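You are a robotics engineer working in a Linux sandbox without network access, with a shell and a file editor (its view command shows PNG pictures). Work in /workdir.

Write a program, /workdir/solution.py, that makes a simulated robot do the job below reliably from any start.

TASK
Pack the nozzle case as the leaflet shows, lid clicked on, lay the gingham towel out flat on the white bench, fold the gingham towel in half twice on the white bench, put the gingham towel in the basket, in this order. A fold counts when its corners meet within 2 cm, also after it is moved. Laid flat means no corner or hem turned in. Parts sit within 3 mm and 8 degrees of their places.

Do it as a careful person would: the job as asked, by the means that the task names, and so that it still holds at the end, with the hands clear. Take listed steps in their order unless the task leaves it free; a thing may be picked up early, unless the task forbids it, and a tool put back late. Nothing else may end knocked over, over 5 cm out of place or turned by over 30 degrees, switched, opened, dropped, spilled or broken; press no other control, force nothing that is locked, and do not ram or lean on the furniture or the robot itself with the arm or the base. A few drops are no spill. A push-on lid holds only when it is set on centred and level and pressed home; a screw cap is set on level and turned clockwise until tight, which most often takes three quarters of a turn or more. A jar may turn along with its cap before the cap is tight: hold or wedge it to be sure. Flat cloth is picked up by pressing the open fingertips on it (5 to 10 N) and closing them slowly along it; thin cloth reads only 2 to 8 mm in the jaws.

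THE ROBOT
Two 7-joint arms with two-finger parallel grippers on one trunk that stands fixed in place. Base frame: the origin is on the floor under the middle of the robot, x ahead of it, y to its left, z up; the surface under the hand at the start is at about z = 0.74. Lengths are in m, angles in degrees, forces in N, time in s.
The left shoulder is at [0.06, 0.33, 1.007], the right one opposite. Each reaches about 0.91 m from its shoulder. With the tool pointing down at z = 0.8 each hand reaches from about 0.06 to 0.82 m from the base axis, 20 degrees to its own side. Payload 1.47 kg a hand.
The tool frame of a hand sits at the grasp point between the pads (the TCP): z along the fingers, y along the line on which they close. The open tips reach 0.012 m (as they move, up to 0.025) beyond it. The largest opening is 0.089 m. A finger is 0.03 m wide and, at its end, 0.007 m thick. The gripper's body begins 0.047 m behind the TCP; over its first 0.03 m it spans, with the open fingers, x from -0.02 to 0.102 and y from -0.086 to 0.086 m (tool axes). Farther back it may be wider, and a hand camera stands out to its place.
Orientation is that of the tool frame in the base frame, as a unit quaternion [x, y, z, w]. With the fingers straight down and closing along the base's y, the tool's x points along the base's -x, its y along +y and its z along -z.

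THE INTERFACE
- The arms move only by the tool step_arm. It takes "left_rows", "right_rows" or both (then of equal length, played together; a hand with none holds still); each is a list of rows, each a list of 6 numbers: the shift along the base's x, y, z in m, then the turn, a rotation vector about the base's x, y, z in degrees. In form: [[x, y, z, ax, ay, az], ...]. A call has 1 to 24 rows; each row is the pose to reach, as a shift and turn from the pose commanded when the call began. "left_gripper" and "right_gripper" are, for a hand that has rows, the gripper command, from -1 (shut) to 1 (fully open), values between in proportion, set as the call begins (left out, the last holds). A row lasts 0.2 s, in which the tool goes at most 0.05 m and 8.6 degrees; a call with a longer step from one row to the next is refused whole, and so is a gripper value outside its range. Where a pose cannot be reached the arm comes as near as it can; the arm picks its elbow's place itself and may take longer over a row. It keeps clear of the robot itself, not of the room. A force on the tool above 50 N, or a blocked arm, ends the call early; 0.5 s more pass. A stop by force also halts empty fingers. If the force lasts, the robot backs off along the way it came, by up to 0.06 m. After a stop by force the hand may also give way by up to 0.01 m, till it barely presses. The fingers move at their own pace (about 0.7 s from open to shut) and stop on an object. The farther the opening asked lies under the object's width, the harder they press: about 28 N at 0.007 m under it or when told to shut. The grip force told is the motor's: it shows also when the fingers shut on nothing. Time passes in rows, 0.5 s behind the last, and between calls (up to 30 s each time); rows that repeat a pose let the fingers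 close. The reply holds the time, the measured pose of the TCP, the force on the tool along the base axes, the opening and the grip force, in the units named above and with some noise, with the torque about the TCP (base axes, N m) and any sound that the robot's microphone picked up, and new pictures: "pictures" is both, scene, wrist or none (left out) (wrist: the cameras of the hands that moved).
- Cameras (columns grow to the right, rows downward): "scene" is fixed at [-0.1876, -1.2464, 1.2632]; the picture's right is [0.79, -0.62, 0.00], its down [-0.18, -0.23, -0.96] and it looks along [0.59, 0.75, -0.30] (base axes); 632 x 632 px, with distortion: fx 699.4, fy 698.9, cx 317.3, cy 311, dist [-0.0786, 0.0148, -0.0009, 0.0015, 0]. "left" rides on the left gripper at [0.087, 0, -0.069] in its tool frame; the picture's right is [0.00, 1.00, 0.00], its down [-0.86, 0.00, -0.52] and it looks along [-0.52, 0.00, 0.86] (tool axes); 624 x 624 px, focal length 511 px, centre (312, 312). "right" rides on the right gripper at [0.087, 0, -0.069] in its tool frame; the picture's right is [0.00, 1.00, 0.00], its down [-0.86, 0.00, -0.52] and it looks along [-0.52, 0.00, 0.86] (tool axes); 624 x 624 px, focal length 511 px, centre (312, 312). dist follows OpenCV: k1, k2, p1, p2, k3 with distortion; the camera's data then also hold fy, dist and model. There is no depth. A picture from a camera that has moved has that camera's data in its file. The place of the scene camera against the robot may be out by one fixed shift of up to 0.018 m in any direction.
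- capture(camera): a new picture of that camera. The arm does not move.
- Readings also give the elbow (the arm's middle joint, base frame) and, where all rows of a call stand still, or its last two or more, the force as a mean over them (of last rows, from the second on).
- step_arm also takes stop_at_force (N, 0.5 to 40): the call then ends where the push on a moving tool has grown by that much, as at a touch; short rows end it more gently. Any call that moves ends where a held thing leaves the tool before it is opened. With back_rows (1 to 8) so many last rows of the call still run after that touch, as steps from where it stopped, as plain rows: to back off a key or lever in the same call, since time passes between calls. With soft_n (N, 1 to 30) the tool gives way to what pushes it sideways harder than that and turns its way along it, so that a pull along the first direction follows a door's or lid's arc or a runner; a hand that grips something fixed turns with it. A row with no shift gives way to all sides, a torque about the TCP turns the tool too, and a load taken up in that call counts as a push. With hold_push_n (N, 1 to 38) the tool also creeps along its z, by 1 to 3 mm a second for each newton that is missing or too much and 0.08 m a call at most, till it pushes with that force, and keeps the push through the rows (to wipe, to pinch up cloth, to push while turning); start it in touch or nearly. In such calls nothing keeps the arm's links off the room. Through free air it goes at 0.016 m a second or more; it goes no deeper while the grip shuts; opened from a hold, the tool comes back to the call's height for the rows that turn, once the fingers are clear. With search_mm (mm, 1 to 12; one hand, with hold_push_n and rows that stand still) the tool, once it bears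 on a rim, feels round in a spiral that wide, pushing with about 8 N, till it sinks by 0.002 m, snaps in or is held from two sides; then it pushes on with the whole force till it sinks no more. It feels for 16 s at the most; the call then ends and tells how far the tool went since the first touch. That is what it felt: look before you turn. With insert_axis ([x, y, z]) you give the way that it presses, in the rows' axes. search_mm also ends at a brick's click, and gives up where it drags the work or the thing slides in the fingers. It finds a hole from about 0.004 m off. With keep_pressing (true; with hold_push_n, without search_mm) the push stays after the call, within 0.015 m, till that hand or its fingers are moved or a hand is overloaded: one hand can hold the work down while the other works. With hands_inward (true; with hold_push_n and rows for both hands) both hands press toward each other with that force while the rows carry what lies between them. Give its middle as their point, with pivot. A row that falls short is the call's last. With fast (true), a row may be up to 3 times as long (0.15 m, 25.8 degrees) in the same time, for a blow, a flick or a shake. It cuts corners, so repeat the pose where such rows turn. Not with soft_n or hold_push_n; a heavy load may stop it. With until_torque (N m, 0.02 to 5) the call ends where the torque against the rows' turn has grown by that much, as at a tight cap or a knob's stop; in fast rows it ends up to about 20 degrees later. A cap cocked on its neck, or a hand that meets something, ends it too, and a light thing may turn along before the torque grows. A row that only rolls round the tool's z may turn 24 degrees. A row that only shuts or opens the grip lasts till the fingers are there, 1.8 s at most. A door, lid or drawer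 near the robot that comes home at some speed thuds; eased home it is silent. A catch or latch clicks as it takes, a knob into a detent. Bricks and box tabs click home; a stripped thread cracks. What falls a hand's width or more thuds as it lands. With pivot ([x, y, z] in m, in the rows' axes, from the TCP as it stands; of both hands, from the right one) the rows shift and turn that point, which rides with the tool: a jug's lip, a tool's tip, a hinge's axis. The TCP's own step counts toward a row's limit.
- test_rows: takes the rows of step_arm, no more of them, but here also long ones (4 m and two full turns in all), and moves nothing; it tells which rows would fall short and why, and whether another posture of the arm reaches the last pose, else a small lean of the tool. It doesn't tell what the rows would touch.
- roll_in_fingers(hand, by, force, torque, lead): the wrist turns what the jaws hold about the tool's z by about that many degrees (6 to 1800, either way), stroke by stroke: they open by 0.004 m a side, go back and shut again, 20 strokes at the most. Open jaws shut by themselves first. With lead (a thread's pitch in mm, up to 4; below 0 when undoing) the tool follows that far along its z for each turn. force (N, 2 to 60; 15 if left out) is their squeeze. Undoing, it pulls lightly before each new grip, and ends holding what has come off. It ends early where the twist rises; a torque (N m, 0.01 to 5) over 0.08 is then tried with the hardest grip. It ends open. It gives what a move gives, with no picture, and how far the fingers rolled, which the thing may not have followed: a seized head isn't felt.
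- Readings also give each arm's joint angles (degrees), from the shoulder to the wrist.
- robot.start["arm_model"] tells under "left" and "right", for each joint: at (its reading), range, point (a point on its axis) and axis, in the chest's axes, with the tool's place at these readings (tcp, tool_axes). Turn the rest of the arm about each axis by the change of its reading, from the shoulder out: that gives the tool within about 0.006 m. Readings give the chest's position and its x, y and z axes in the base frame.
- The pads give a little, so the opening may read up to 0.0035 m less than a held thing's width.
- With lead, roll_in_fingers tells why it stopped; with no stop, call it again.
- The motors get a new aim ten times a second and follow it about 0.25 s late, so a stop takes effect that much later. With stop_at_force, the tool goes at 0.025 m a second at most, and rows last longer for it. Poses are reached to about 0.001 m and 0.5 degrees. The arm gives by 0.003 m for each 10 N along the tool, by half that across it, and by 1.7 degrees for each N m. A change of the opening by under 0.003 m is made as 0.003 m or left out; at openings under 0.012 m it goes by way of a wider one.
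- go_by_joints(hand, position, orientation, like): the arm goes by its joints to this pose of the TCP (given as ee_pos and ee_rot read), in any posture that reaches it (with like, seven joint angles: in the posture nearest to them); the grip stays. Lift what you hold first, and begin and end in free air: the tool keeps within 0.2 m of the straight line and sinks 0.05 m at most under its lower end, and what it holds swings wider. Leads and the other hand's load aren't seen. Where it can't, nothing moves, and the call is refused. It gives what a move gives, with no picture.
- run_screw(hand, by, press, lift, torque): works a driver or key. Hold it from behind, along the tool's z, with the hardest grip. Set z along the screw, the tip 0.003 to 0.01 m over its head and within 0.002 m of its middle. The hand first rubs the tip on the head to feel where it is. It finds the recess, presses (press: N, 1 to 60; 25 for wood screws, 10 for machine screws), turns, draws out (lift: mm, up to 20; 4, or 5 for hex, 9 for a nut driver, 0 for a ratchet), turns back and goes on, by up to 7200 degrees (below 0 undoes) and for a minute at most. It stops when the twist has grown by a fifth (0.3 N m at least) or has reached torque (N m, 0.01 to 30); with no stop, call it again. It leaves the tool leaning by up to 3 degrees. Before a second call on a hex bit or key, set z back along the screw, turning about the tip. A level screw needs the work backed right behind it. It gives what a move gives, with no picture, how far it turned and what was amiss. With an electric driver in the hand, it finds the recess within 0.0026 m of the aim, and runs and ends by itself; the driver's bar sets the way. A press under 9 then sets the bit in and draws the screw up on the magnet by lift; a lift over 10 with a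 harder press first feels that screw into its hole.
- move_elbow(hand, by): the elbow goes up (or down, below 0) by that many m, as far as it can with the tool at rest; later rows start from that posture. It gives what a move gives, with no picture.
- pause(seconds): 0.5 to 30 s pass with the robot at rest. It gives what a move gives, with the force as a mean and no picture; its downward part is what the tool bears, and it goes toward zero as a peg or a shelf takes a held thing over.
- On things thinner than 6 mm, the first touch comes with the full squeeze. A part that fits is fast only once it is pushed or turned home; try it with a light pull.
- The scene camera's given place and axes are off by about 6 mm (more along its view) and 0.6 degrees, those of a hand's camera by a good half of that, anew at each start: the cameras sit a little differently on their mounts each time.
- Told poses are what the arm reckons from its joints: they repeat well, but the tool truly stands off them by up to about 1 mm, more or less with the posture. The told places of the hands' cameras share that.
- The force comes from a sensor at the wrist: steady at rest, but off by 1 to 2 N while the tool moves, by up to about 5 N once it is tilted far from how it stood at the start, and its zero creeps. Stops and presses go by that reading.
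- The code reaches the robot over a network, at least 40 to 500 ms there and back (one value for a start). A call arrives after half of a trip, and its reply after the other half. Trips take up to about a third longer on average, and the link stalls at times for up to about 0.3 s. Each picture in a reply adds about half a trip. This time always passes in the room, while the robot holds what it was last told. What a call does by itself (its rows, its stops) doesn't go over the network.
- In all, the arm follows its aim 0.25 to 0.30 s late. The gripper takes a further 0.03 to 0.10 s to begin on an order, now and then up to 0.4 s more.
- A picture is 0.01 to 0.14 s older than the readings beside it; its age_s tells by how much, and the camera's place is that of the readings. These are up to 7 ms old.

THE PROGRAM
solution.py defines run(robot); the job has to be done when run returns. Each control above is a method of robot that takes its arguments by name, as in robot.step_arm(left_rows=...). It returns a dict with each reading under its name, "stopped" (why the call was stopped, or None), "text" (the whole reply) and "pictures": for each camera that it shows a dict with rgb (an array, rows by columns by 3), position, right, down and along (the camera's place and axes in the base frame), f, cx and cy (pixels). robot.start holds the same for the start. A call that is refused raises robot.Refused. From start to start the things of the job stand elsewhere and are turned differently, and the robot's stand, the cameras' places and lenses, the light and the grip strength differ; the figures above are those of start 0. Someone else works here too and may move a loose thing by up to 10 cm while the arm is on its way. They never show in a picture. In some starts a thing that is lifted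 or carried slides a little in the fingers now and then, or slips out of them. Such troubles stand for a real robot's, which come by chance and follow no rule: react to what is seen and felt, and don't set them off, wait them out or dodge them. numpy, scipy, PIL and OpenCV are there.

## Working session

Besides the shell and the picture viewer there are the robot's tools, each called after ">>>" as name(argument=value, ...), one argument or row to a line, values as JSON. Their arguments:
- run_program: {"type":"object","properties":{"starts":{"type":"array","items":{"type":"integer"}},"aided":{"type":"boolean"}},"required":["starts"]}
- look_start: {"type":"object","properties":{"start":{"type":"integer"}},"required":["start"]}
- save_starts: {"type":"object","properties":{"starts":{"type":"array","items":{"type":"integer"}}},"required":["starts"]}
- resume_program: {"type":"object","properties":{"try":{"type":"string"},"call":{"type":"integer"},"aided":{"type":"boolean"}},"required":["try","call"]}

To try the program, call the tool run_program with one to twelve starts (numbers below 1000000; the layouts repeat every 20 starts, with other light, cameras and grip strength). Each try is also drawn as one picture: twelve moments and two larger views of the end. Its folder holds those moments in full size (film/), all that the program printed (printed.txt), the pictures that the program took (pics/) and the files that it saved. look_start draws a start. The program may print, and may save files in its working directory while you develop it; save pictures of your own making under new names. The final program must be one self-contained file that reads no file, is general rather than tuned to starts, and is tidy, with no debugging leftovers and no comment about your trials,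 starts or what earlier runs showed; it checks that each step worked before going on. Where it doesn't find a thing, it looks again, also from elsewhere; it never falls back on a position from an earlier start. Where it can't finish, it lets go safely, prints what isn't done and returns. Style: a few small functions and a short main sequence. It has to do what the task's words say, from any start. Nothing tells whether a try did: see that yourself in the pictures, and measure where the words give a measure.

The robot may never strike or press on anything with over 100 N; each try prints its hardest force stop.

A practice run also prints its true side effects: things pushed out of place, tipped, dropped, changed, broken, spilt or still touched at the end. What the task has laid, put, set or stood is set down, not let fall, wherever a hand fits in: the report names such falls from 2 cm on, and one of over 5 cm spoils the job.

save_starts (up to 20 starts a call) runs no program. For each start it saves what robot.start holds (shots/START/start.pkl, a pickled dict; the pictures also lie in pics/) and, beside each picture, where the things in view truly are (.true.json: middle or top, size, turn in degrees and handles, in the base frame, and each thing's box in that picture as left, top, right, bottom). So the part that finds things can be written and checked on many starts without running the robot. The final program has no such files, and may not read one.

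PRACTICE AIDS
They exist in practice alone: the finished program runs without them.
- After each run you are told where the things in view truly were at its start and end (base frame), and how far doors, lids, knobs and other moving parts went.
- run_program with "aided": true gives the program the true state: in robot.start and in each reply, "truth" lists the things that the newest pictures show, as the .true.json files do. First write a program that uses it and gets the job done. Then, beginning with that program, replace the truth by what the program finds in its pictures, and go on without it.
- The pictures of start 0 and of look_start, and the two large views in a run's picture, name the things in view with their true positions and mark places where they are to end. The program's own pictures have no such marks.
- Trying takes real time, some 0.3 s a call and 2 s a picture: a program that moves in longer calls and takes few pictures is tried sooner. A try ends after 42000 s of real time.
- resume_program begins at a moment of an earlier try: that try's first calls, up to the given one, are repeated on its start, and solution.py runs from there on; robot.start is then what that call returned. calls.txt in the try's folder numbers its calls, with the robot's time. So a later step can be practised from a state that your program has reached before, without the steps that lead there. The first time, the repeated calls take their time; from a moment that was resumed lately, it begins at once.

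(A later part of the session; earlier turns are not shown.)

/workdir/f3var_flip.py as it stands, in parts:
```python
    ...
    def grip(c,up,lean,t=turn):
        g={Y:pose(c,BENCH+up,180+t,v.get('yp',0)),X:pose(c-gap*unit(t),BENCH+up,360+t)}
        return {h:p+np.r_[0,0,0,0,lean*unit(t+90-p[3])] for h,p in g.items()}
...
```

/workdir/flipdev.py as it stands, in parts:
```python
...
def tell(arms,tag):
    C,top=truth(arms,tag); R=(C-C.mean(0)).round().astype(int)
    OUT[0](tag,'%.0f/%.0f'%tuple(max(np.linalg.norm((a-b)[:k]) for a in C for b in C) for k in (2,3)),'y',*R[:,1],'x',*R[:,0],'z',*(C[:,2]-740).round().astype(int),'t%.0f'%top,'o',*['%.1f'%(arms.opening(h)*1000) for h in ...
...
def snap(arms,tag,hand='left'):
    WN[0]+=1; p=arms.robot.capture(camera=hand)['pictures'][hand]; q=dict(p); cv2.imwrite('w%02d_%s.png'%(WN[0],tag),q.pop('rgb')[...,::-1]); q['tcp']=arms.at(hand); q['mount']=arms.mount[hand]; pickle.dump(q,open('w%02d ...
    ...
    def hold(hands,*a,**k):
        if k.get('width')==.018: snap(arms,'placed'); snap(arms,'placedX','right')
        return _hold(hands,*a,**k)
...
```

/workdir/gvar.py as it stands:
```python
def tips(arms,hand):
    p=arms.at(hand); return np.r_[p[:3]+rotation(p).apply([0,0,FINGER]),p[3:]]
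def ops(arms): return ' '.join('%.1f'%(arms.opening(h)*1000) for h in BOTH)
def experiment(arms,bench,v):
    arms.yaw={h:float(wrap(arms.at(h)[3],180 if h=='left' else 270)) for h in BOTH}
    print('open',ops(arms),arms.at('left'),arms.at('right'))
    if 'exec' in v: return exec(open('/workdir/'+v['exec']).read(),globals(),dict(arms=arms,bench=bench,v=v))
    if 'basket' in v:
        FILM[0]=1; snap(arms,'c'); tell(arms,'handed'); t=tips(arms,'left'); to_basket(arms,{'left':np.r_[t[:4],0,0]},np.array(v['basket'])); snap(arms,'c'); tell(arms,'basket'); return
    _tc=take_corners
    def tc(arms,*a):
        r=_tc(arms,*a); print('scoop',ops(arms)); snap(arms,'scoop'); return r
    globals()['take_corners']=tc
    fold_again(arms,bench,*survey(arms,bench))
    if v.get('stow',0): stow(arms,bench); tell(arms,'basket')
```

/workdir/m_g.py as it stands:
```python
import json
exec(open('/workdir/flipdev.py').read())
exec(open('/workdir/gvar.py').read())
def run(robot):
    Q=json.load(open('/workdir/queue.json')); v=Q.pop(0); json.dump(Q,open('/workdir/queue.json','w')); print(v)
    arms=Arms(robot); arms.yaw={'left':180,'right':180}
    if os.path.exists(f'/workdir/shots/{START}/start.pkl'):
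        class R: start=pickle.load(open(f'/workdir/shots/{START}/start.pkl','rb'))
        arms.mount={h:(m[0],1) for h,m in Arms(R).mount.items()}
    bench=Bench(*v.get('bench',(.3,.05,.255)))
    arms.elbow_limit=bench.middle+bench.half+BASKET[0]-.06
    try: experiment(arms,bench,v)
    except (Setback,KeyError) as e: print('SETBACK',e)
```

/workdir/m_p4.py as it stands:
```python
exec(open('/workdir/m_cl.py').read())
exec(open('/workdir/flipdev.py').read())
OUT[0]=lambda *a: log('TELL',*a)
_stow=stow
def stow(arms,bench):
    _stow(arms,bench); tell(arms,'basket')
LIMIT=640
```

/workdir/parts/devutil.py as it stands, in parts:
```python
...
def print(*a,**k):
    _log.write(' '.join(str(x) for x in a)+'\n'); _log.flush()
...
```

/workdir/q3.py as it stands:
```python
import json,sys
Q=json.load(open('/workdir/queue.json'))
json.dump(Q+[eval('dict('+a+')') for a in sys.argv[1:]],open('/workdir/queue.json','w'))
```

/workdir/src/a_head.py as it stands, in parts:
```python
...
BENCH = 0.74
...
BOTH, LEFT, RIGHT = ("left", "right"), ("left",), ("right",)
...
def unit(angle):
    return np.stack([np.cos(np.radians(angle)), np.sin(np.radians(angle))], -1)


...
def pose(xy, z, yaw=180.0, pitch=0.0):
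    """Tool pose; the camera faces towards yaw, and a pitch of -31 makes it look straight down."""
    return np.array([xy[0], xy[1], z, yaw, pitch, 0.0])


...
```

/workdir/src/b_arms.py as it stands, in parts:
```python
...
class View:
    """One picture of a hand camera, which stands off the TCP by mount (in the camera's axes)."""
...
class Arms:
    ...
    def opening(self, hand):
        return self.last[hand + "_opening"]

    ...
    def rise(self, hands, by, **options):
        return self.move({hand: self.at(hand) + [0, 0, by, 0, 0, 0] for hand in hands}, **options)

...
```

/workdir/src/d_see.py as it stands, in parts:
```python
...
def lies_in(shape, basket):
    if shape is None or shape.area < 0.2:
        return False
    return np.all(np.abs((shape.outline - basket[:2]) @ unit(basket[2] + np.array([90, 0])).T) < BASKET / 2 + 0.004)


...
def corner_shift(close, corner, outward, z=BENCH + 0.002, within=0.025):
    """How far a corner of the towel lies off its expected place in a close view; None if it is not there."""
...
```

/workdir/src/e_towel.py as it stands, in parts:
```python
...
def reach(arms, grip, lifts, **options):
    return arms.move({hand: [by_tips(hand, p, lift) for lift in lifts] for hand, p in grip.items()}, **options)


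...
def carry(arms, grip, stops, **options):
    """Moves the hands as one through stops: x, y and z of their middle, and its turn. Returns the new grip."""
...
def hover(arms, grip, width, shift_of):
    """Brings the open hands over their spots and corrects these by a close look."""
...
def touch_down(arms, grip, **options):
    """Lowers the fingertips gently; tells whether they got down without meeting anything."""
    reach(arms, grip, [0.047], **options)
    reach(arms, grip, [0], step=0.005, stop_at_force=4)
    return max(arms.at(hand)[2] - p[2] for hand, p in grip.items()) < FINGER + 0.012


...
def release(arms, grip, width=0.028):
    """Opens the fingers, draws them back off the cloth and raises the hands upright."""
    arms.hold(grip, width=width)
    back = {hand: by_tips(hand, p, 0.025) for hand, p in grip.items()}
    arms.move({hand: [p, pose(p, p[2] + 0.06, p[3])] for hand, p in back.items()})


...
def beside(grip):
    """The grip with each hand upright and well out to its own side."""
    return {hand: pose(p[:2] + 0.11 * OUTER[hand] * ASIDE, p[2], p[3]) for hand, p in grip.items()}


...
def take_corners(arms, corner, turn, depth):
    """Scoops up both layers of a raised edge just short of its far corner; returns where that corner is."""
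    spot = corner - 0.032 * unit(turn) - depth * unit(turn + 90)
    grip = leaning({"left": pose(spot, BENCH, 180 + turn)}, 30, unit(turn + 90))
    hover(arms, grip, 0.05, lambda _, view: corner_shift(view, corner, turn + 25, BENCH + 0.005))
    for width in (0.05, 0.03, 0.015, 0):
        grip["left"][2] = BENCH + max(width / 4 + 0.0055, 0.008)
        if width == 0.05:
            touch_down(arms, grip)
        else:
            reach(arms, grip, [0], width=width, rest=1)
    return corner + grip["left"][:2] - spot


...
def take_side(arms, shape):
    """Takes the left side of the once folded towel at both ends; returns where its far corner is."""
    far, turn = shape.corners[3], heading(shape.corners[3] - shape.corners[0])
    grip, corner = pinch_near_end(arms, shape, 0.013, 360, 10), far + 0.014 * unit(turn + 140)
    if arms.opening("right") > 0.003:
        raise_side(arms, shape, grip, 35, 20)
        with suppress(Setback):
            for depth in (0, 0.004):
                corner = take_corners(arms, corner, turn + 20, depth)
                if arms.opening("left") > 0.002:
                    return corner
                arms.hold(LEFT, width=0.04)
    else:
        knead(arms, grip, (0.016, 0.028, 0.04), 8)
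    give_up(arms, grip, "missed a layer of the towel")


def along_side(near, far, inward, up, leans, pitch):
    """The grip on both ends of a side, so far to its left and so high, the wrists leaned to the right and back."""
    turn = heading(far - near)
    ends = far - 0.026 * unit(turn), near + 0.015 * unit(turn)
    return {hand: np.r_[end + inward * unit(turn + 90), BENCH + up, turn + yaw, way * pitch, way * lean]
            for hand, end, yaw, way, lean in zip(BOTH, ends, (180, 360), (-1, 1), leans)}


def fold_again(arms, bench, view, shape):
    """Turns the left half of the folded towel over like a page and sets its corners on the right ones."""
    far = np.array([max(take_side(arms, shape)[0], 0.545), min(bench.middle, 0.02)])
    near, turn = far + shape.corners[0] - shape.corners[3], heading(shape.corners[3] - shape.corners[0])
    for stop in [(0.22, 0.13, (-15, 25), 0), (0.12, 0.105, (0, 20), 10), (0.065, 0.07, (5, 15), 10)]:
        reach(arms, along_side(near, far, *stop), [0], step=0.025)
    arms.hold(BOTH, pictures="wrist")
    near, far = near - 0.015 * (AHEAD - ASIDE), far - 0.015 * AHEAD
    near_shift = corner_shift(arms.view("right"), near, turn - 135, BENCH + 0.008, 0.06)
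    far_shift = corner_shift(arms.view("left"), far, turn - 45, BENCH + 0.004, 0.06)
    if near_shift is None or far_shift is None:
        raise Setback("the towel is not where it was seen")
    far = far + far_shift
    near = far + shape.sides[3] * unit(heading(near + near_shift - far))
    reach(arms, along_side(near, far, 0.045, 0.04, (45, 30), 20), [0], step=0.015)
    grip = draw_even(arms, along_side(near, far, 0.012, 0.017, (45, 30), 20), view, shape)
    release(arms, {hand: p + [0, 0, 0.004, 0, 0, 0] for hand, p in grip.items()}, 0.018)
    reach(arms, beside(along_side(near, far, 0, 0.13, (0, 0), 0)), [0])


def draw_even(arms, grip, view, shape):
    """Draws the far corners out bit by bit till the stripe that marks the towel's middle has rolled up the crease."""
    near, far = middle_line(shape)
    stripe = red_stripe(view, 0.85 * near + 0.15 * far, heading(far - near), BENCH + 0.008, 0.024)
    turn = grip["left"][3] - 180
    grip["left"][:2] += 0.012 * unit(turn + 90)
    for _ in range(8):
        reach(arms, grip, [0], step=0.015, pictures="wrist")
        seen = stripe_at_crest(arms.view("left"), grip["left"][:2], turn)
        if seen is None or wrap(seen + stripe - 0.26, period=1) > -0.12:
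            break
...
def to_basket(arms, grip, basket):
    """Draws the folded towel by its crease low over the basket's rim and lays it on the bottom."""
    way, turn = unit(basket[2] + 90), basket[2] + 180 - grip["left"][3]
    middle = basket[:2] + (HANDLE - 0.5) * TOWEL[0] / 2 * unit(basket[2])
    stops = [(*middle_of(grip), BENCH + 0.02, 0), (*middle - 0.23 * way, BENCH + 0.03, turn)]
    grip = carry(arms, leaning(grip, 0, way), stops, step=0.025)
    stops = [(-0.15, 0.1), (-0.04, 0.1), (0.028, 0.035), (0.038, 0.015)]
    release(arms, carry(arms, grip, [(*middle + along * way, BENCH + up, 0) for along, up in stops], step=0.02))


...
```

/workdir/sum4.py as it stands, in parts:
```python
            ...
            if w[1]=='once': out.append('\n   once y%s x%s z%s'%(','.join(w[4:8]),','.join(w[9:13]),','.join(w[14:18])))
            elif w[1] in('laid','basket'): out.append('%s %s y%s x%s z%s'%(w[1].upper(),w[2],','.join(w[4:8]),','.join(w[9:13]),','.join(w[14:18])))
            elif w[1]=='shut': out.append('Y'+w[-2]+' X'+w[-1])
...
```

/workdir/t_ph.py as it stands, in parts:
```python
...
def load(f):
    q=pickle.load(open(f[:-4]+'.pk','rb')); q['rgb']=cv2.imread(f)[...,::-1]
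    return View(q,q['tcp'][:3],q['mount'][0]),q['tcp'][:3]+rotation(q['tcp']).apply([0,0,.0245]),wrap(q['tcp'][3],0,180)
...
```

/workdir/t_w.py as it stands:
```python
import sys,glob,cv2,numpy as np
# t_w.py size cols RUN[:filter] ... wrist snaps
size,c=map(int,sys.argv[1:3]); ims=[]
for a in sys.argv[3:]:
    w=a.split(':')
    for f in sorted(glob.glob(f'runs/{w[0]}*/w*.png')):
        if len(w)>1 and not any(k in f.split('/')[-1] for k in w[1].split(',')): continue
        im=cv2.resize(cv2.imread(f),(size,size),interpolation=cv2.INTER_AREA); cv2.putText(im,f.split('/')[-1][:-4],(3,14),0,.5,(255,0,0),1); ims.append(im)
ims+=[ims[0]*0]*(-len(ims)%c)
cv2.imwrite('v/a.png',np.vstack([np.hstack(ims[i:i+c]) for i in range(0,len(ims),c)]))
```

View /workdir/v/a.png

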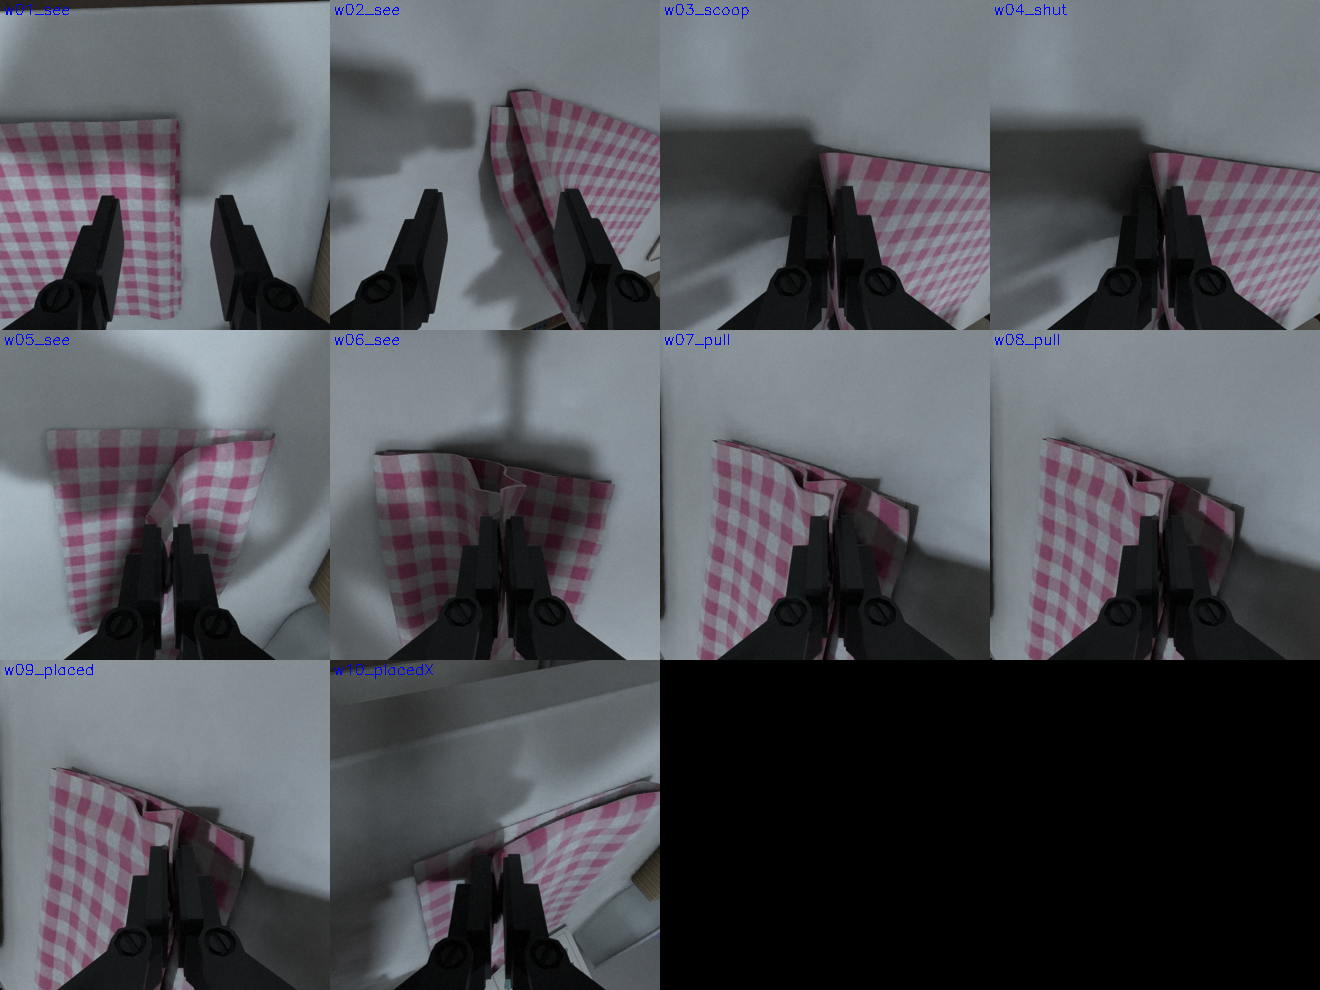

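View /workdir/v/b.png

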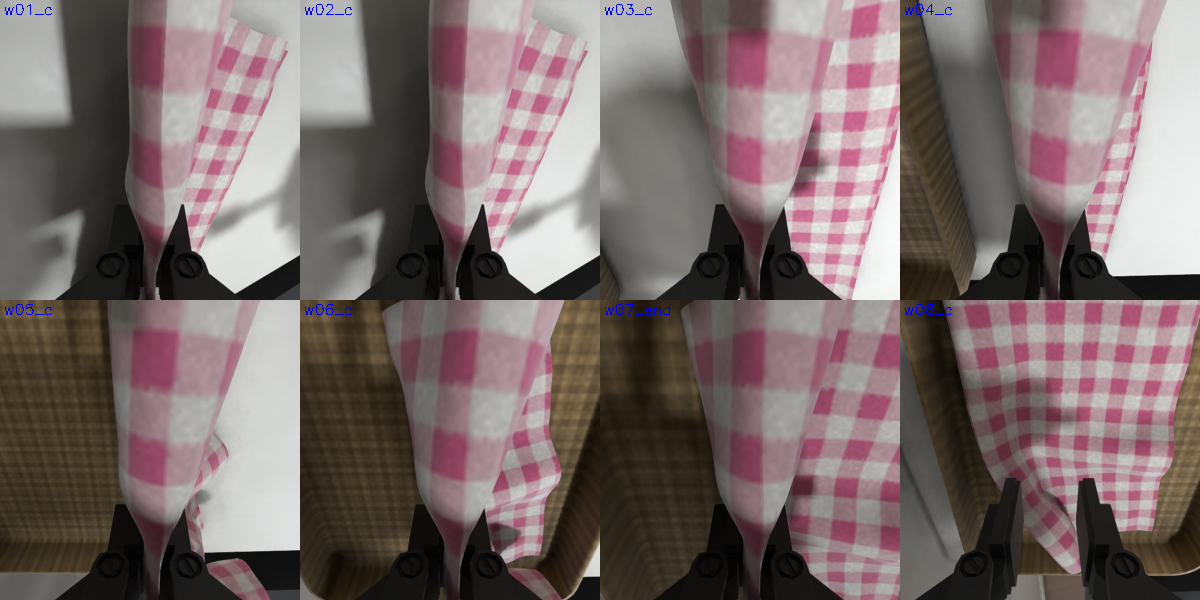

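```bash
cd /workdir && cat > t_out.py <<'E'
import glob,pickle,numpy as np
src=''.join(open(f).read() for f in sorted(glob.glob('src/[a-y]_*.py'))); exec(src)
for f in sorted(glob.glob('runs/09[7-9]_*/w*_see.pk')+glob.glob('runs/1[012]*_*/w*_see.pk')):
    d,corner,out,z=pickle.load(open(f,'rb'))
    if z!=(BENCH+0.005,): continue
    v=View.__new__(View); v.__dict__.update(d); v.rgb=v.rgb.astype(np.float32); v.grey=v.rgb.mean(2)
    ax=unit(out-25+np.array([0,90])); a=corner_shift(v,corner,out,*z); r=[corner_shift(v,corner,out+k,*z) for k in (15,25,35)]
    if a is None: print(f,'None'); continue
    print(f[5:18],(ax@a*1000).round(),*[None if x is None else (ax@(x-a)*1000).round() for x in r])
E
python3 t_out.py
```

```text
097_start1700 [ 5. -9.] [0. 0.] [-0.  0.] [-1.  1.]
097_start1701 [-2. -8.] [-0.  1.] [-1.  1.] [-2.  2.]
097_start1702 [ 3. -8.] [-0.  1.] [-1.  2.] [-3.  2.]
097_start1703 [4. 3.] [-0.  0.] [-0.  1.] [-1.  1.]
097_start1704 [3. 1.] [-0.  0.] [-0.  0.] [-0.  0.]
097_start1706 [ 7. -9.] [-0.  0.] [-1.  1.] [-1.  1.]
097_start1707 [  8. -10.] [-1.  2.] [-1.  2.] [-2.  3.]
097_start1710 [11. -8.] [-1.  2.] [-2.  3.] [-4.  4.]
097_start1712 [ 1. -2.] [-1.  1.] [-1.  1.] [-1.  1.]
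097_start1713 [  6. -11.] [-1.  1.] [-2.  2.] [-2.  2.]
097_start1714 [4. 0.] [-0.  1.] [-1.  2.] [-3.  3.]
097_start1714 [ 0. -1.] [-0.  1.] [-1.  1.] [-4.  3.]
097_start1714 [  7. -10.] [-0.  0.] [-1.  1.] [-4.  2.]
097_start1714 [ 1. -3.] [-0.  0.] [-5.  5.] [-11.  10.]
097_start1718 [ 2. -6.] [-1.  2.] [-2.  2.] [-2.  3.]
100_start1713 [  8. -10.] [-1.  1.] [-1.  2.] [-2.  2.]
104_start1714 [ 1. -4.] [-1.  1.] [-1.  1.] [-2.  2.]
105_start1712 [11. -4.] [-0.  0.] [-1.  1.] [-1.  1.]
110_start1714 [ 4. -0.] [-0.  0.] [-0.  1.] [-0.  1.]
111_start1712 [12. -0.] [-0.  0.] [-2.  1.] [-7.  4.]
111_start1712 [-3. 18.] [0. 0.] [-1.  1.] [-2.  1.]
111_start1712 [15. -9.] [-0.  0.] [-1.  1.] [-6.  3.]
112_start1800 [  6. -11.] [-0.  1.] [-0.  1.] [-2.  2.]
112_start1805 [  9. -12.] [-0.  1.] [-1.  2.] [-2.  2.]
112_start1808 [ 4. -7.] [-0.  0.] [-1.  1.] [-1.  1.]
112_start1809 [  8. -10.] [-0.  2.] [-0.  2.] [-1.  2.]
112_start1811 [ 3. -6.] [-0.  1.] [-2.  2.] [-2.  2.]
112_start1814 [ 4. -3.] [-0.  1.] [-0.  1.] [-0.  1.]
112_start1816 [  7. -18.] [-1.  1.] [-1.  1.] [-4.  3.]
112_start1817 [-1. -9.] [-0.  1.] [-2.  2.] [-3.  2.]
112_start1818 [ 6. -8.] [-1.  1.] [-2.  2.] [-3.  3.]
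129_start3012 [ 1. -6.] [-8. 14.] [-9. 14.] [-9. 14.]
```

```bash
cd /workdir && python3 - <<'E'
f='src/e_towel.py'; s=open(f).read()
def rep(a,b):
    global s
    assert s.count(a)==1,(a,s.count(a)); s=s.replace(a,b)
rep('corner, turn + 25, BENCH + 0.005','corner, turn + 40, BENCH + 0.005')
rep('''                if arms.opening("left") > 0.002:
                    return corner''','''                if arms.opening("left") > 0.0024:
                    return corner''')
rep('''    reach(arms, beside(along_side(near, far, 0, 0.13, (0, 0), 0)), [0])
''','''    reach(arms, beside(along_side(near, far, 0, 0.13, (0, 0), 0)), [0])
    pat(arms, far, turn - 45)


def pat(arms, corner, outward):
    """Strokes the corners that lie on each other outwards and presses them flat."""
    start, end = ({"left": pose(corner - inset * unit(outward), BENCH + 0.013, outward + 270)} for inset in (0.06, 0.02))
    reach(arms, start, [0.08], width=0)
    if touch_down(arms, start):
        reach(arms, end, [0], step=0.015)
        arms.hold(LEFT, rows=8, hold_push_n=8)
    arms.rise(LEFT, 0.075)
''')
rep('''    release(arms, carry(arms, grip, [(*middle + along * way, BENCH + up, 0) for along, up in stops], step=0.02))
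''','''    grip = carry(arms, grip, [(*middle + along * way, BENCH + up, 0) for along, up in stops], step=0.02)
    arms.hold(LEFT, width=0.028)
    # On its way up the rear finger tips the upright crease over forwards.
    carry(arms, grip, [(*middle + along * way, BENCH + up, 0) for along, up in [(0.05, 0.03), (0.068, 0.058)]], step=0.02)
    arms.rise(LEFT, 0.05)
''')
open(f,'w').write(s)
f='src/d_see.py'; s=open(f).read(); rep('shape.area < 0.2:','shape.area < 0.16:'); open(f,'w').write(s)
s=open('flipdev.py').read()
s+='''
_pat=pat
def pat(arms,*a):
    tell(arms,'unpatted'); snap(arms,'prepat'); _pat(arms,*a); snap(arms,'postpat')
'''
open('flipdev.py','w').write(s)
s=open('sum4.py').read(); rep("('laid','basket')","('laid','basket','unpatted')"); open('sum4.py','w').write(s)
E
python3 build.py m_g.py; python3 q3.py "bench=(.356,-.005,.25)" "bench=(.256,.05,.27),basket=(.435,.471,-3)"; sed -i 's/^    if .basket. in v:/    if "basket" in v:/; s/FILM\[0\]=1; //' gvar.py; python3 build.py m_g.py
```

```text
1328 lines
1328 lines
```

>>> resume_program(
  try="128_start3012",
  call=317,
  aided=true,
)

```text
start 3012: the program ran to its end; ended at 584 s after 52 calls; force stops 0; side effects: none; picture: runs/131_start3012/film.png
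truly, at the start (base frame, m): nozzle case middle [0.605, -0.347, 0.76], turned -91.0 degrees; large piping nozzle middle [0.521, -0.281, 0.764], turned -91.0 degrees; large piping nozzle middle [0.455, -0.323, 0.764], turned -91.0 degrees; large piping nozzle middle [0.52, -0.367, 0.764], turned -91.0 degrees; large piping nozzle middle [0.454, -0.409, 0.764], turned -91.0 degrees; small piping nozzle middle [0.456, -0.28, 0.759], turned -91.0 degrees; small piping nozzle middle [0.52, -0.324, 0.759], turned -91.0 degrees; small piping nozzle middle [0.455, -0.366, 0.759], turned -91.0 degrees; small piping nozzle middle [0.519, -0.41, 0.759], turned -91.0 degrees; nozzle case lid middle [0.69, -0.348, 0.769], turned -91.0 degrees; gingham towel middle [0.554, -0.027, 0.762], its own corners [[0.541, -0.003, 0.741], [0.623, -0.15, 0.745], [0.474, -0.132, 0.741], [0.517, 0.143, 0.761]], 21% lying open; white bench top [0.696, -0.005, 0.74], turned -90.0 degrees; draining tray middle [0.565, -0.346, 0.744], turned -91.0 degrees
truly, at the end (base frame, m): nozzle case middle [0.614, -0.343, 0.76], turned -89.0 degrees; large piping nozzle middle [0.625, -0.323, 0.776], turned -92.0 degrees; large piping nozzle middle [0.624, -0.287, 0.776], turned -86.0 degrees; large piping nozzle middle [0.625, -0.36, 0.776], turned -89.0 degrees; large piping nozzle middle [0.626, -0.397, 0.776], turned -91.0 degrees; small piping nozzle middle [0.599, -0.288, 0.771], turned -90.0 degrees; small piping nozzle middle [0.6, -0.324, 0.771], turned -91.0 degrees; small piping nozzle middle [0.599, -0.361, 0.771], turned -90.0 degrees; small piping nozzle middle [0.6, -0.398, 0.771], turned -91.0 degrees; nozzle case lid middle [0.614, -0.343, 0.776], turned -89.0 degrees; gingham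 towel middle [0.525, 0.017, 0.742], its own corners [[0.644, 0.162, 0.742], [0.639, 0.168, 0.741], [0.627, -0.143, 0.741], [0.626, -0.149, 0.747]], 50% lying open; white bench top [0.696, -0.005, 0.74], turned -90.0 degrees; basket middle [0.534, 0.402, 0.762], turned -83.0 degrees; nozzle leaflet middle [0.863, -0.004, 0.873], turned -85.0 degrees; purple t-shirt middle [0.871, 0.435, 0.776], its own corners (two of the hem, then the upper outer ends) [[0.876, 0.355, 0.745], [0.869, 0.428, 0.745], [0.972, 0.481, 0.745], [0.794, 0.382, 0.745]], the middle of its top edge [0.898, 0.518, 0.749], 20% lying open; washing tub middle [0.882, 0.431, 0.782], turned -1.0 degrees
{'bench': [0.356, -0.005, 0.25]}
open 89.0 89.0 [  0.6547   0.2296   0.9491 179.8847   0.2288   0.344 ] [  0.4205   0.0172   0.9204 352.0903  -0.138    0.3349]
once 321/321 y 153 161 -153 -160 x 6 -1 -2 -3 z 6 1 1 7 t12 o 89.0 89.0
scoop 1.6 4.8
scoop 1.9 4.8
seen (-10,-4|) (-10,5|-2,8) (6,-8|7,1)
pull 
SETBACK missed a layer of the towel
```

>>> resume_program(
  try="128_start3000",
  call=346,
  aided=true,
)

```text
start 3000: the program ran to its end; ended at 616 s after 9 calls; force stops 0; side effects: none; picture: runs/132_start3000/film.png
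truly, at the start (base frame, m): nozzle case middle [0.501, -0.333, 0.76], turned -76.0 degrees; large piping nozzle middle [0.403, -0.291, 0.764], turned -76.0 degrees; large piping nozzle middle [0.35, -0.348, 0.764], turned -76.0 degrees; large piping nozzle middle [0.424, -0.374, 0.764], turned -76.0 degrees; large piping nozzle middle [0.371, -0.431, 0.764], turned -76.0 degrees; small piping nozzle middle [0.34, -0.306, 0.759], turned -76.0 degrees; small piping nozzle middle [0.413, -0.332, 0.759], turned -76.0 degrees; small piping nozzle middle [0.361, -0.39, 0.759], turned -76.0 degrees; small piping nozzle middle [0.434, -0.416, 0.759], turned -76.0 degrees; nozzle case lid middle [0.584, -0.312, 0.769], turned -76.0 degrees; gingham towel middle [0.454, 0.023, 0.762], its own corners [[0.441, 0.047, 0.741], [0.523, -0.1, 0.745], [0.374, -0.082, 0.741], [0.417, 0.193, 0.761]], 21% lying open; white bench top [0.596, 0.045, 0.74], turned -90.0 degrees; basket top [0.435, 0.471, 0.745], turned -93.0 degrees; draining tray middle [0.462, -0.342, 0.744], turned -76.0 degrees
truly, at the end (base frame, m): nozzle case middle [0.509, -0.331, 0.76], turned -76.0 degrees; large piping nozzle middle [0.506, -0.273, 0.776], turned -75.0 degrees; large piping nozzle middle [0.515, -0.309, 0.776], turned -69.0 degrees; large piping nozzle middle [0.524, -0.345, 0.776], turned -71.0 degrees; large piping nozzle middle [0.534, -0.381, 0.776], turned -76.0 degrees; small piping nozzle middle [0.49, -0.316, 0.771], turned -76.0 degrees; small piping nozzle middle [0.499, -0.352, 0.771], turned -76.0 degrees; small piping nozzle middle [0.482, -0.28, 0.771], turned -76.0 degrees; small piping nozzle middle [0.508, -0.388, 0.771], turned -76.0 degrees; nozzle case lid middle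 [0.509, -0.331, 0.776], turned -76.0 degrees; gingham towel middle [0.417, 0.493, 0.75], its own corners [[0.521, 0.407, 0.75], [0.525, 0.413, 0.751], [0.524, 0.421, 0.748], [0.521, 0.415, 0.748]], 25% lying open; white bench top [0.596, 0.045, 0.74], turned -90.0 degrees; basket top [0.435, 0.471, 0.745], turned -93.0 degrees; basket middle [0.435, 0.471, 0.762], turned -93.0 degrees; purple t-shirt middle [0.773, 0.471, 0.776], its own corners (two of the hem, then the upper outer ends) [[0.776, 0.392, 0.745], [0.77, 0.464, 0.745], [0.874, 0.515, 0.745], [0.695, 0.419, 0.745]], the middle of its top edge [0.801, 0.554, 0.749], 21% lying open; washing tub middle [0.783, 0.467, 0.782], turned -2.0 degrees
{'bench': [0.256, 0.05, 0.27], 'basket': [0.435, 0.471, -3]}
open 3.7 27.9 [  0.4798   0.1829   0.792  174.9839  -2.2821  24.883 ] [  0.3855  -0.0039   0.8793 270.0003  -0.4052   0.081 ]
handed 7/8 y -4 0 4 0 x -2 4 -2 -1 z 5 6 2 4 t81 o 3.7 27.9
basket 14/14 y -7 -1 7 1 x -2 2 1 -2 z 10 11 8 8 t32 o 27.9 27.9
```

```bash
cd /workdir; python3 t_w.py 330 4 131
```

```text
(no output)
```

View /workdir/v/a.png

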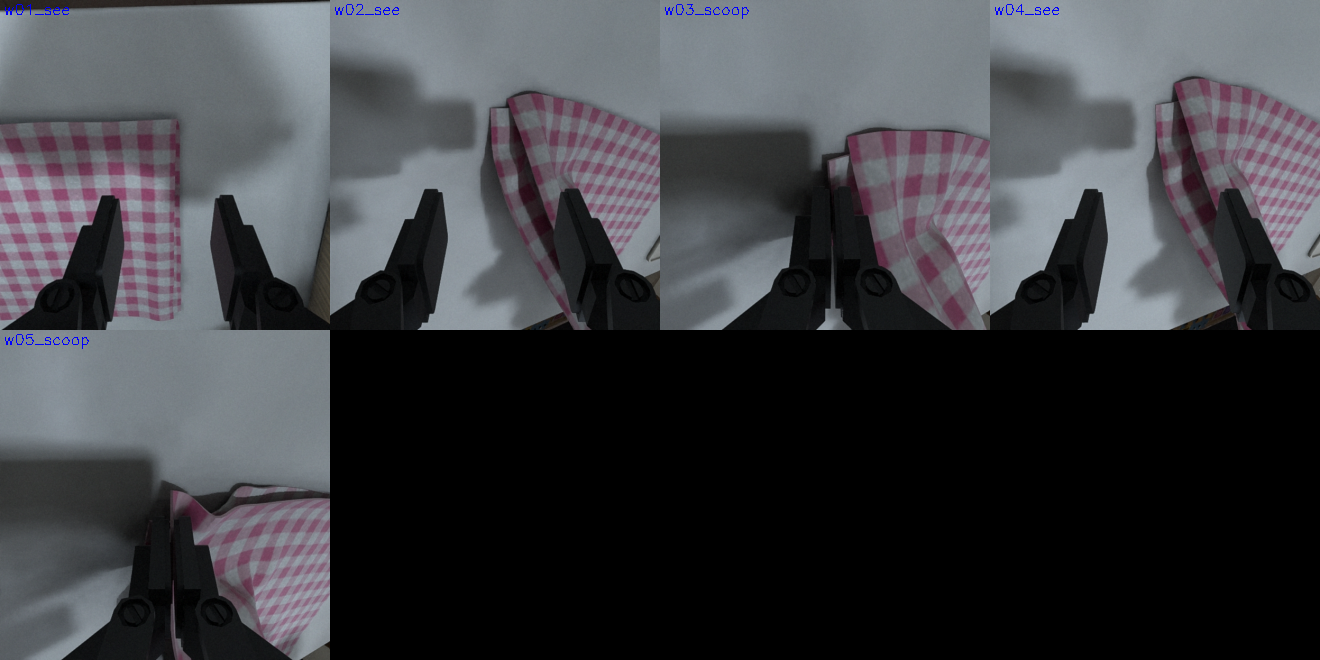

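```bash
cd /workdir && python3 - <<'E'
f='src/e_towel.py'; s=open(f).read()
def rep(a,b):
    global s
    assert s.count(a)==1,(a,s.count(a)); s=s.replace(a,b)
rep('''    hover(arms, grip, 0.05, lambda _, view: corner_shift(view, corner, turn + 40, BENCH + 0.005))
    for width in (0.05, 0.03, 0.015, 0):
        grip["left"][2] = BENCH + max(width / 4 + 0.0055, 0.008)
        if width == 0.05:
            touch_down(arms, grip)
        else:
            reach(arms, grip, [0], width=width, rest=1)
''','''    hover(arms, grip, 0.07, lambda _, view: corner_shift(view, corner, turn + 40, BENCH + 0.005))
    for width in (0.07, 0.05, 0.03, 0.015, 0):
        # The lower finger skims the bench, the upper one sweeps in over the top layer.
        stage = {"left": grip["left"] + np.r_[0.25 * width * unit(turn - 90), max(width / 4 + 0.0055, 0.008), 0, 0, 0]}
        if width == 0.07:
            touch_down(arms, stage)
        else:
            reach(arms, stage, [0], width=width, rest=1)
''')
open(f,'w').write(s)
E
python3 build.py m_g.py; python3 q3.py "bench=(.356,-.005,.25)"; cat queue.json
```

```text
1329 lines
[{"bench": [0.356, -0.005, 0.25]}]
```

>>> resume_program(
  try="128_start3012",
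  call=317,
  aided=true,
)

```text
start 3012: the program ran to its end; ended at 610 s after 82 calls; force stops 0; side effects: none; picture: runs/133_start3012/film.png
truly, at the start (base frame, m): nozzle case middle [0.605, -0.347, 0.76], turned -91.0 degrees; large piping nozzle middle [0.521, -0.281, 0.764], turned -91.0 degrees; large piping nozzle middle [0.455, -0.323, 0.764], turned -91.0 degrees; large piping nozzle middle [0.52, -0.367, 0.764], turned -91.0 degrees; large piping nozzle middle [0.454, -0.409, 0.764], turned -91.0 degrees; small piping nozzle middle [0.456, -0.28, 0.759], turned -91.0 degrees; small piping nozzle middle [0.52, -0.324, 0.759], turned -91.0 degrees; small piping nozzle middle [0.455, -0.366, 0.759], turned -91.0 degrees; small piping nozzle middle [0.519, -0.41, 0.759], turned -91.0 degrees; nozzle case lid middle [0.69, -0.348, 0.769], turned -91.0 degrees; gingham towel middle [0.554, -0.027, 0.762], its own corners [[0.541, -0.003, 0.741], [0.623, -0.15, 0.745], [0.474, -0.132, 0.741], [0.517, 0.143, 0.761]], 21% lying open; white bench top [0.696, -0.005, 0.74], turned -90.0 degrees; draining tray middle [0.565, -0.346, 0.744], turned -91.0 degrees
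truly, at the end (base frame, m): nozzle case middle [0.614, -0.343, 0.76], turned -89.0 degrees; large piping nozzle middle [0.625, -0.323, 0.776], turned -92.0 degrees; large piping nozzle middle [0.624, -0.287, 0.776], turned -86.0 degrees; large piping nozzle middle [0.625, -0.36, 0.776], turned -89.0 degrees; large piping nozzle middle [0.626, -0.397, 0.776], turned -91.0 degrees; small piping nozzle middle [0.599, -0.288, 0.771], turned -90.0 degrees; small piping nozzle middle [0.6, -0.324, 0.771], turned -91.0 degrees; small piping nozzle middle [0.599, -0.361, 0.771], turned -90.0 degrees; small piping nozzle middle [0.6, -0.398, 0.771], turned -91.0 degrees; nozzle case lid middle [0.614, -0.343, 0.776], turned -89.0 degrees; gingham towel middle [0.506, 0.048, 0.743], its own corners [[0.611, -0.04, 0.751], [0.612, -0.03, 0.751], [0.608, -0.039, 0.741], [0.606, -0.046, 0.751]], 27% lying open; white bench top [0.696, -0.005, 0.74], turned -90.0 degrees; nozzle leaflet middle [0.863, -0.004, 0.873], turned -85.0 degrees; draining tray middle [0.569, -0.346, 0.744], turned -91.0 degrees; basket middle [0.534, 0.402, 0.762], turned -83.0 degrees
{'bench': [0.356, -0.005, 0.25]}
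open 89.0 89.0 [  0.6547   0.2296   0.9491 179.8847   0.2288   0.344 ] [  0.4205   0.0172   0.9204 352.0903  -0.138    0.3349]
once 321/321 y 153 161 -153 -160 x 6 -1 -2 -3 z 6 1 1 7 t12 o 89.0 89.0
scoop 2.6 7.0
shut -1,-3,10 -8,-0,1 o 2.6 7.0
unpatted 18/18 y -1 10 -1 -7 x 2 3 -2 -4 z 12 12 1 12 t22 o 17.6 17.9
seen (-9,-4|) (-10,5|-6,8) (-6,1|) (-9,-7|0,-2)
pull s0.32 -0.16@13/-8 -0.16@11/-10 -0.15@6/-15 -0.14@4/-18 -0.13@-2/-24 -0.12@-4/-26 -0.11@-9/-32
laid 17/17 y -1 9 0 -7 x 2 3 -1 -3 z 11 11 1 11 t22 o 0.0 17.9
```

```bash
cd /workdir && python3 - <<'E'
f='src/e_towel.py'; s=open(f).read()
def rep(a,b):
    global s
    assert s.count(a)==1,(a,s.count(a)); s=s.replace(a,b)
rep('pat(arms, far, turn - 45)','pat(arms, grip["left"][:2] + 0.035 * unit(turn - 42), turn - 45)')
open(f,'w').write(s)
E
python3 build.py m_p4.py; sed -i 's/^LIMIT=640/LIMIT=600/' m_p4.py; python3 build.py m_p4.py
```

```text
1323 lines
1323 lines
```

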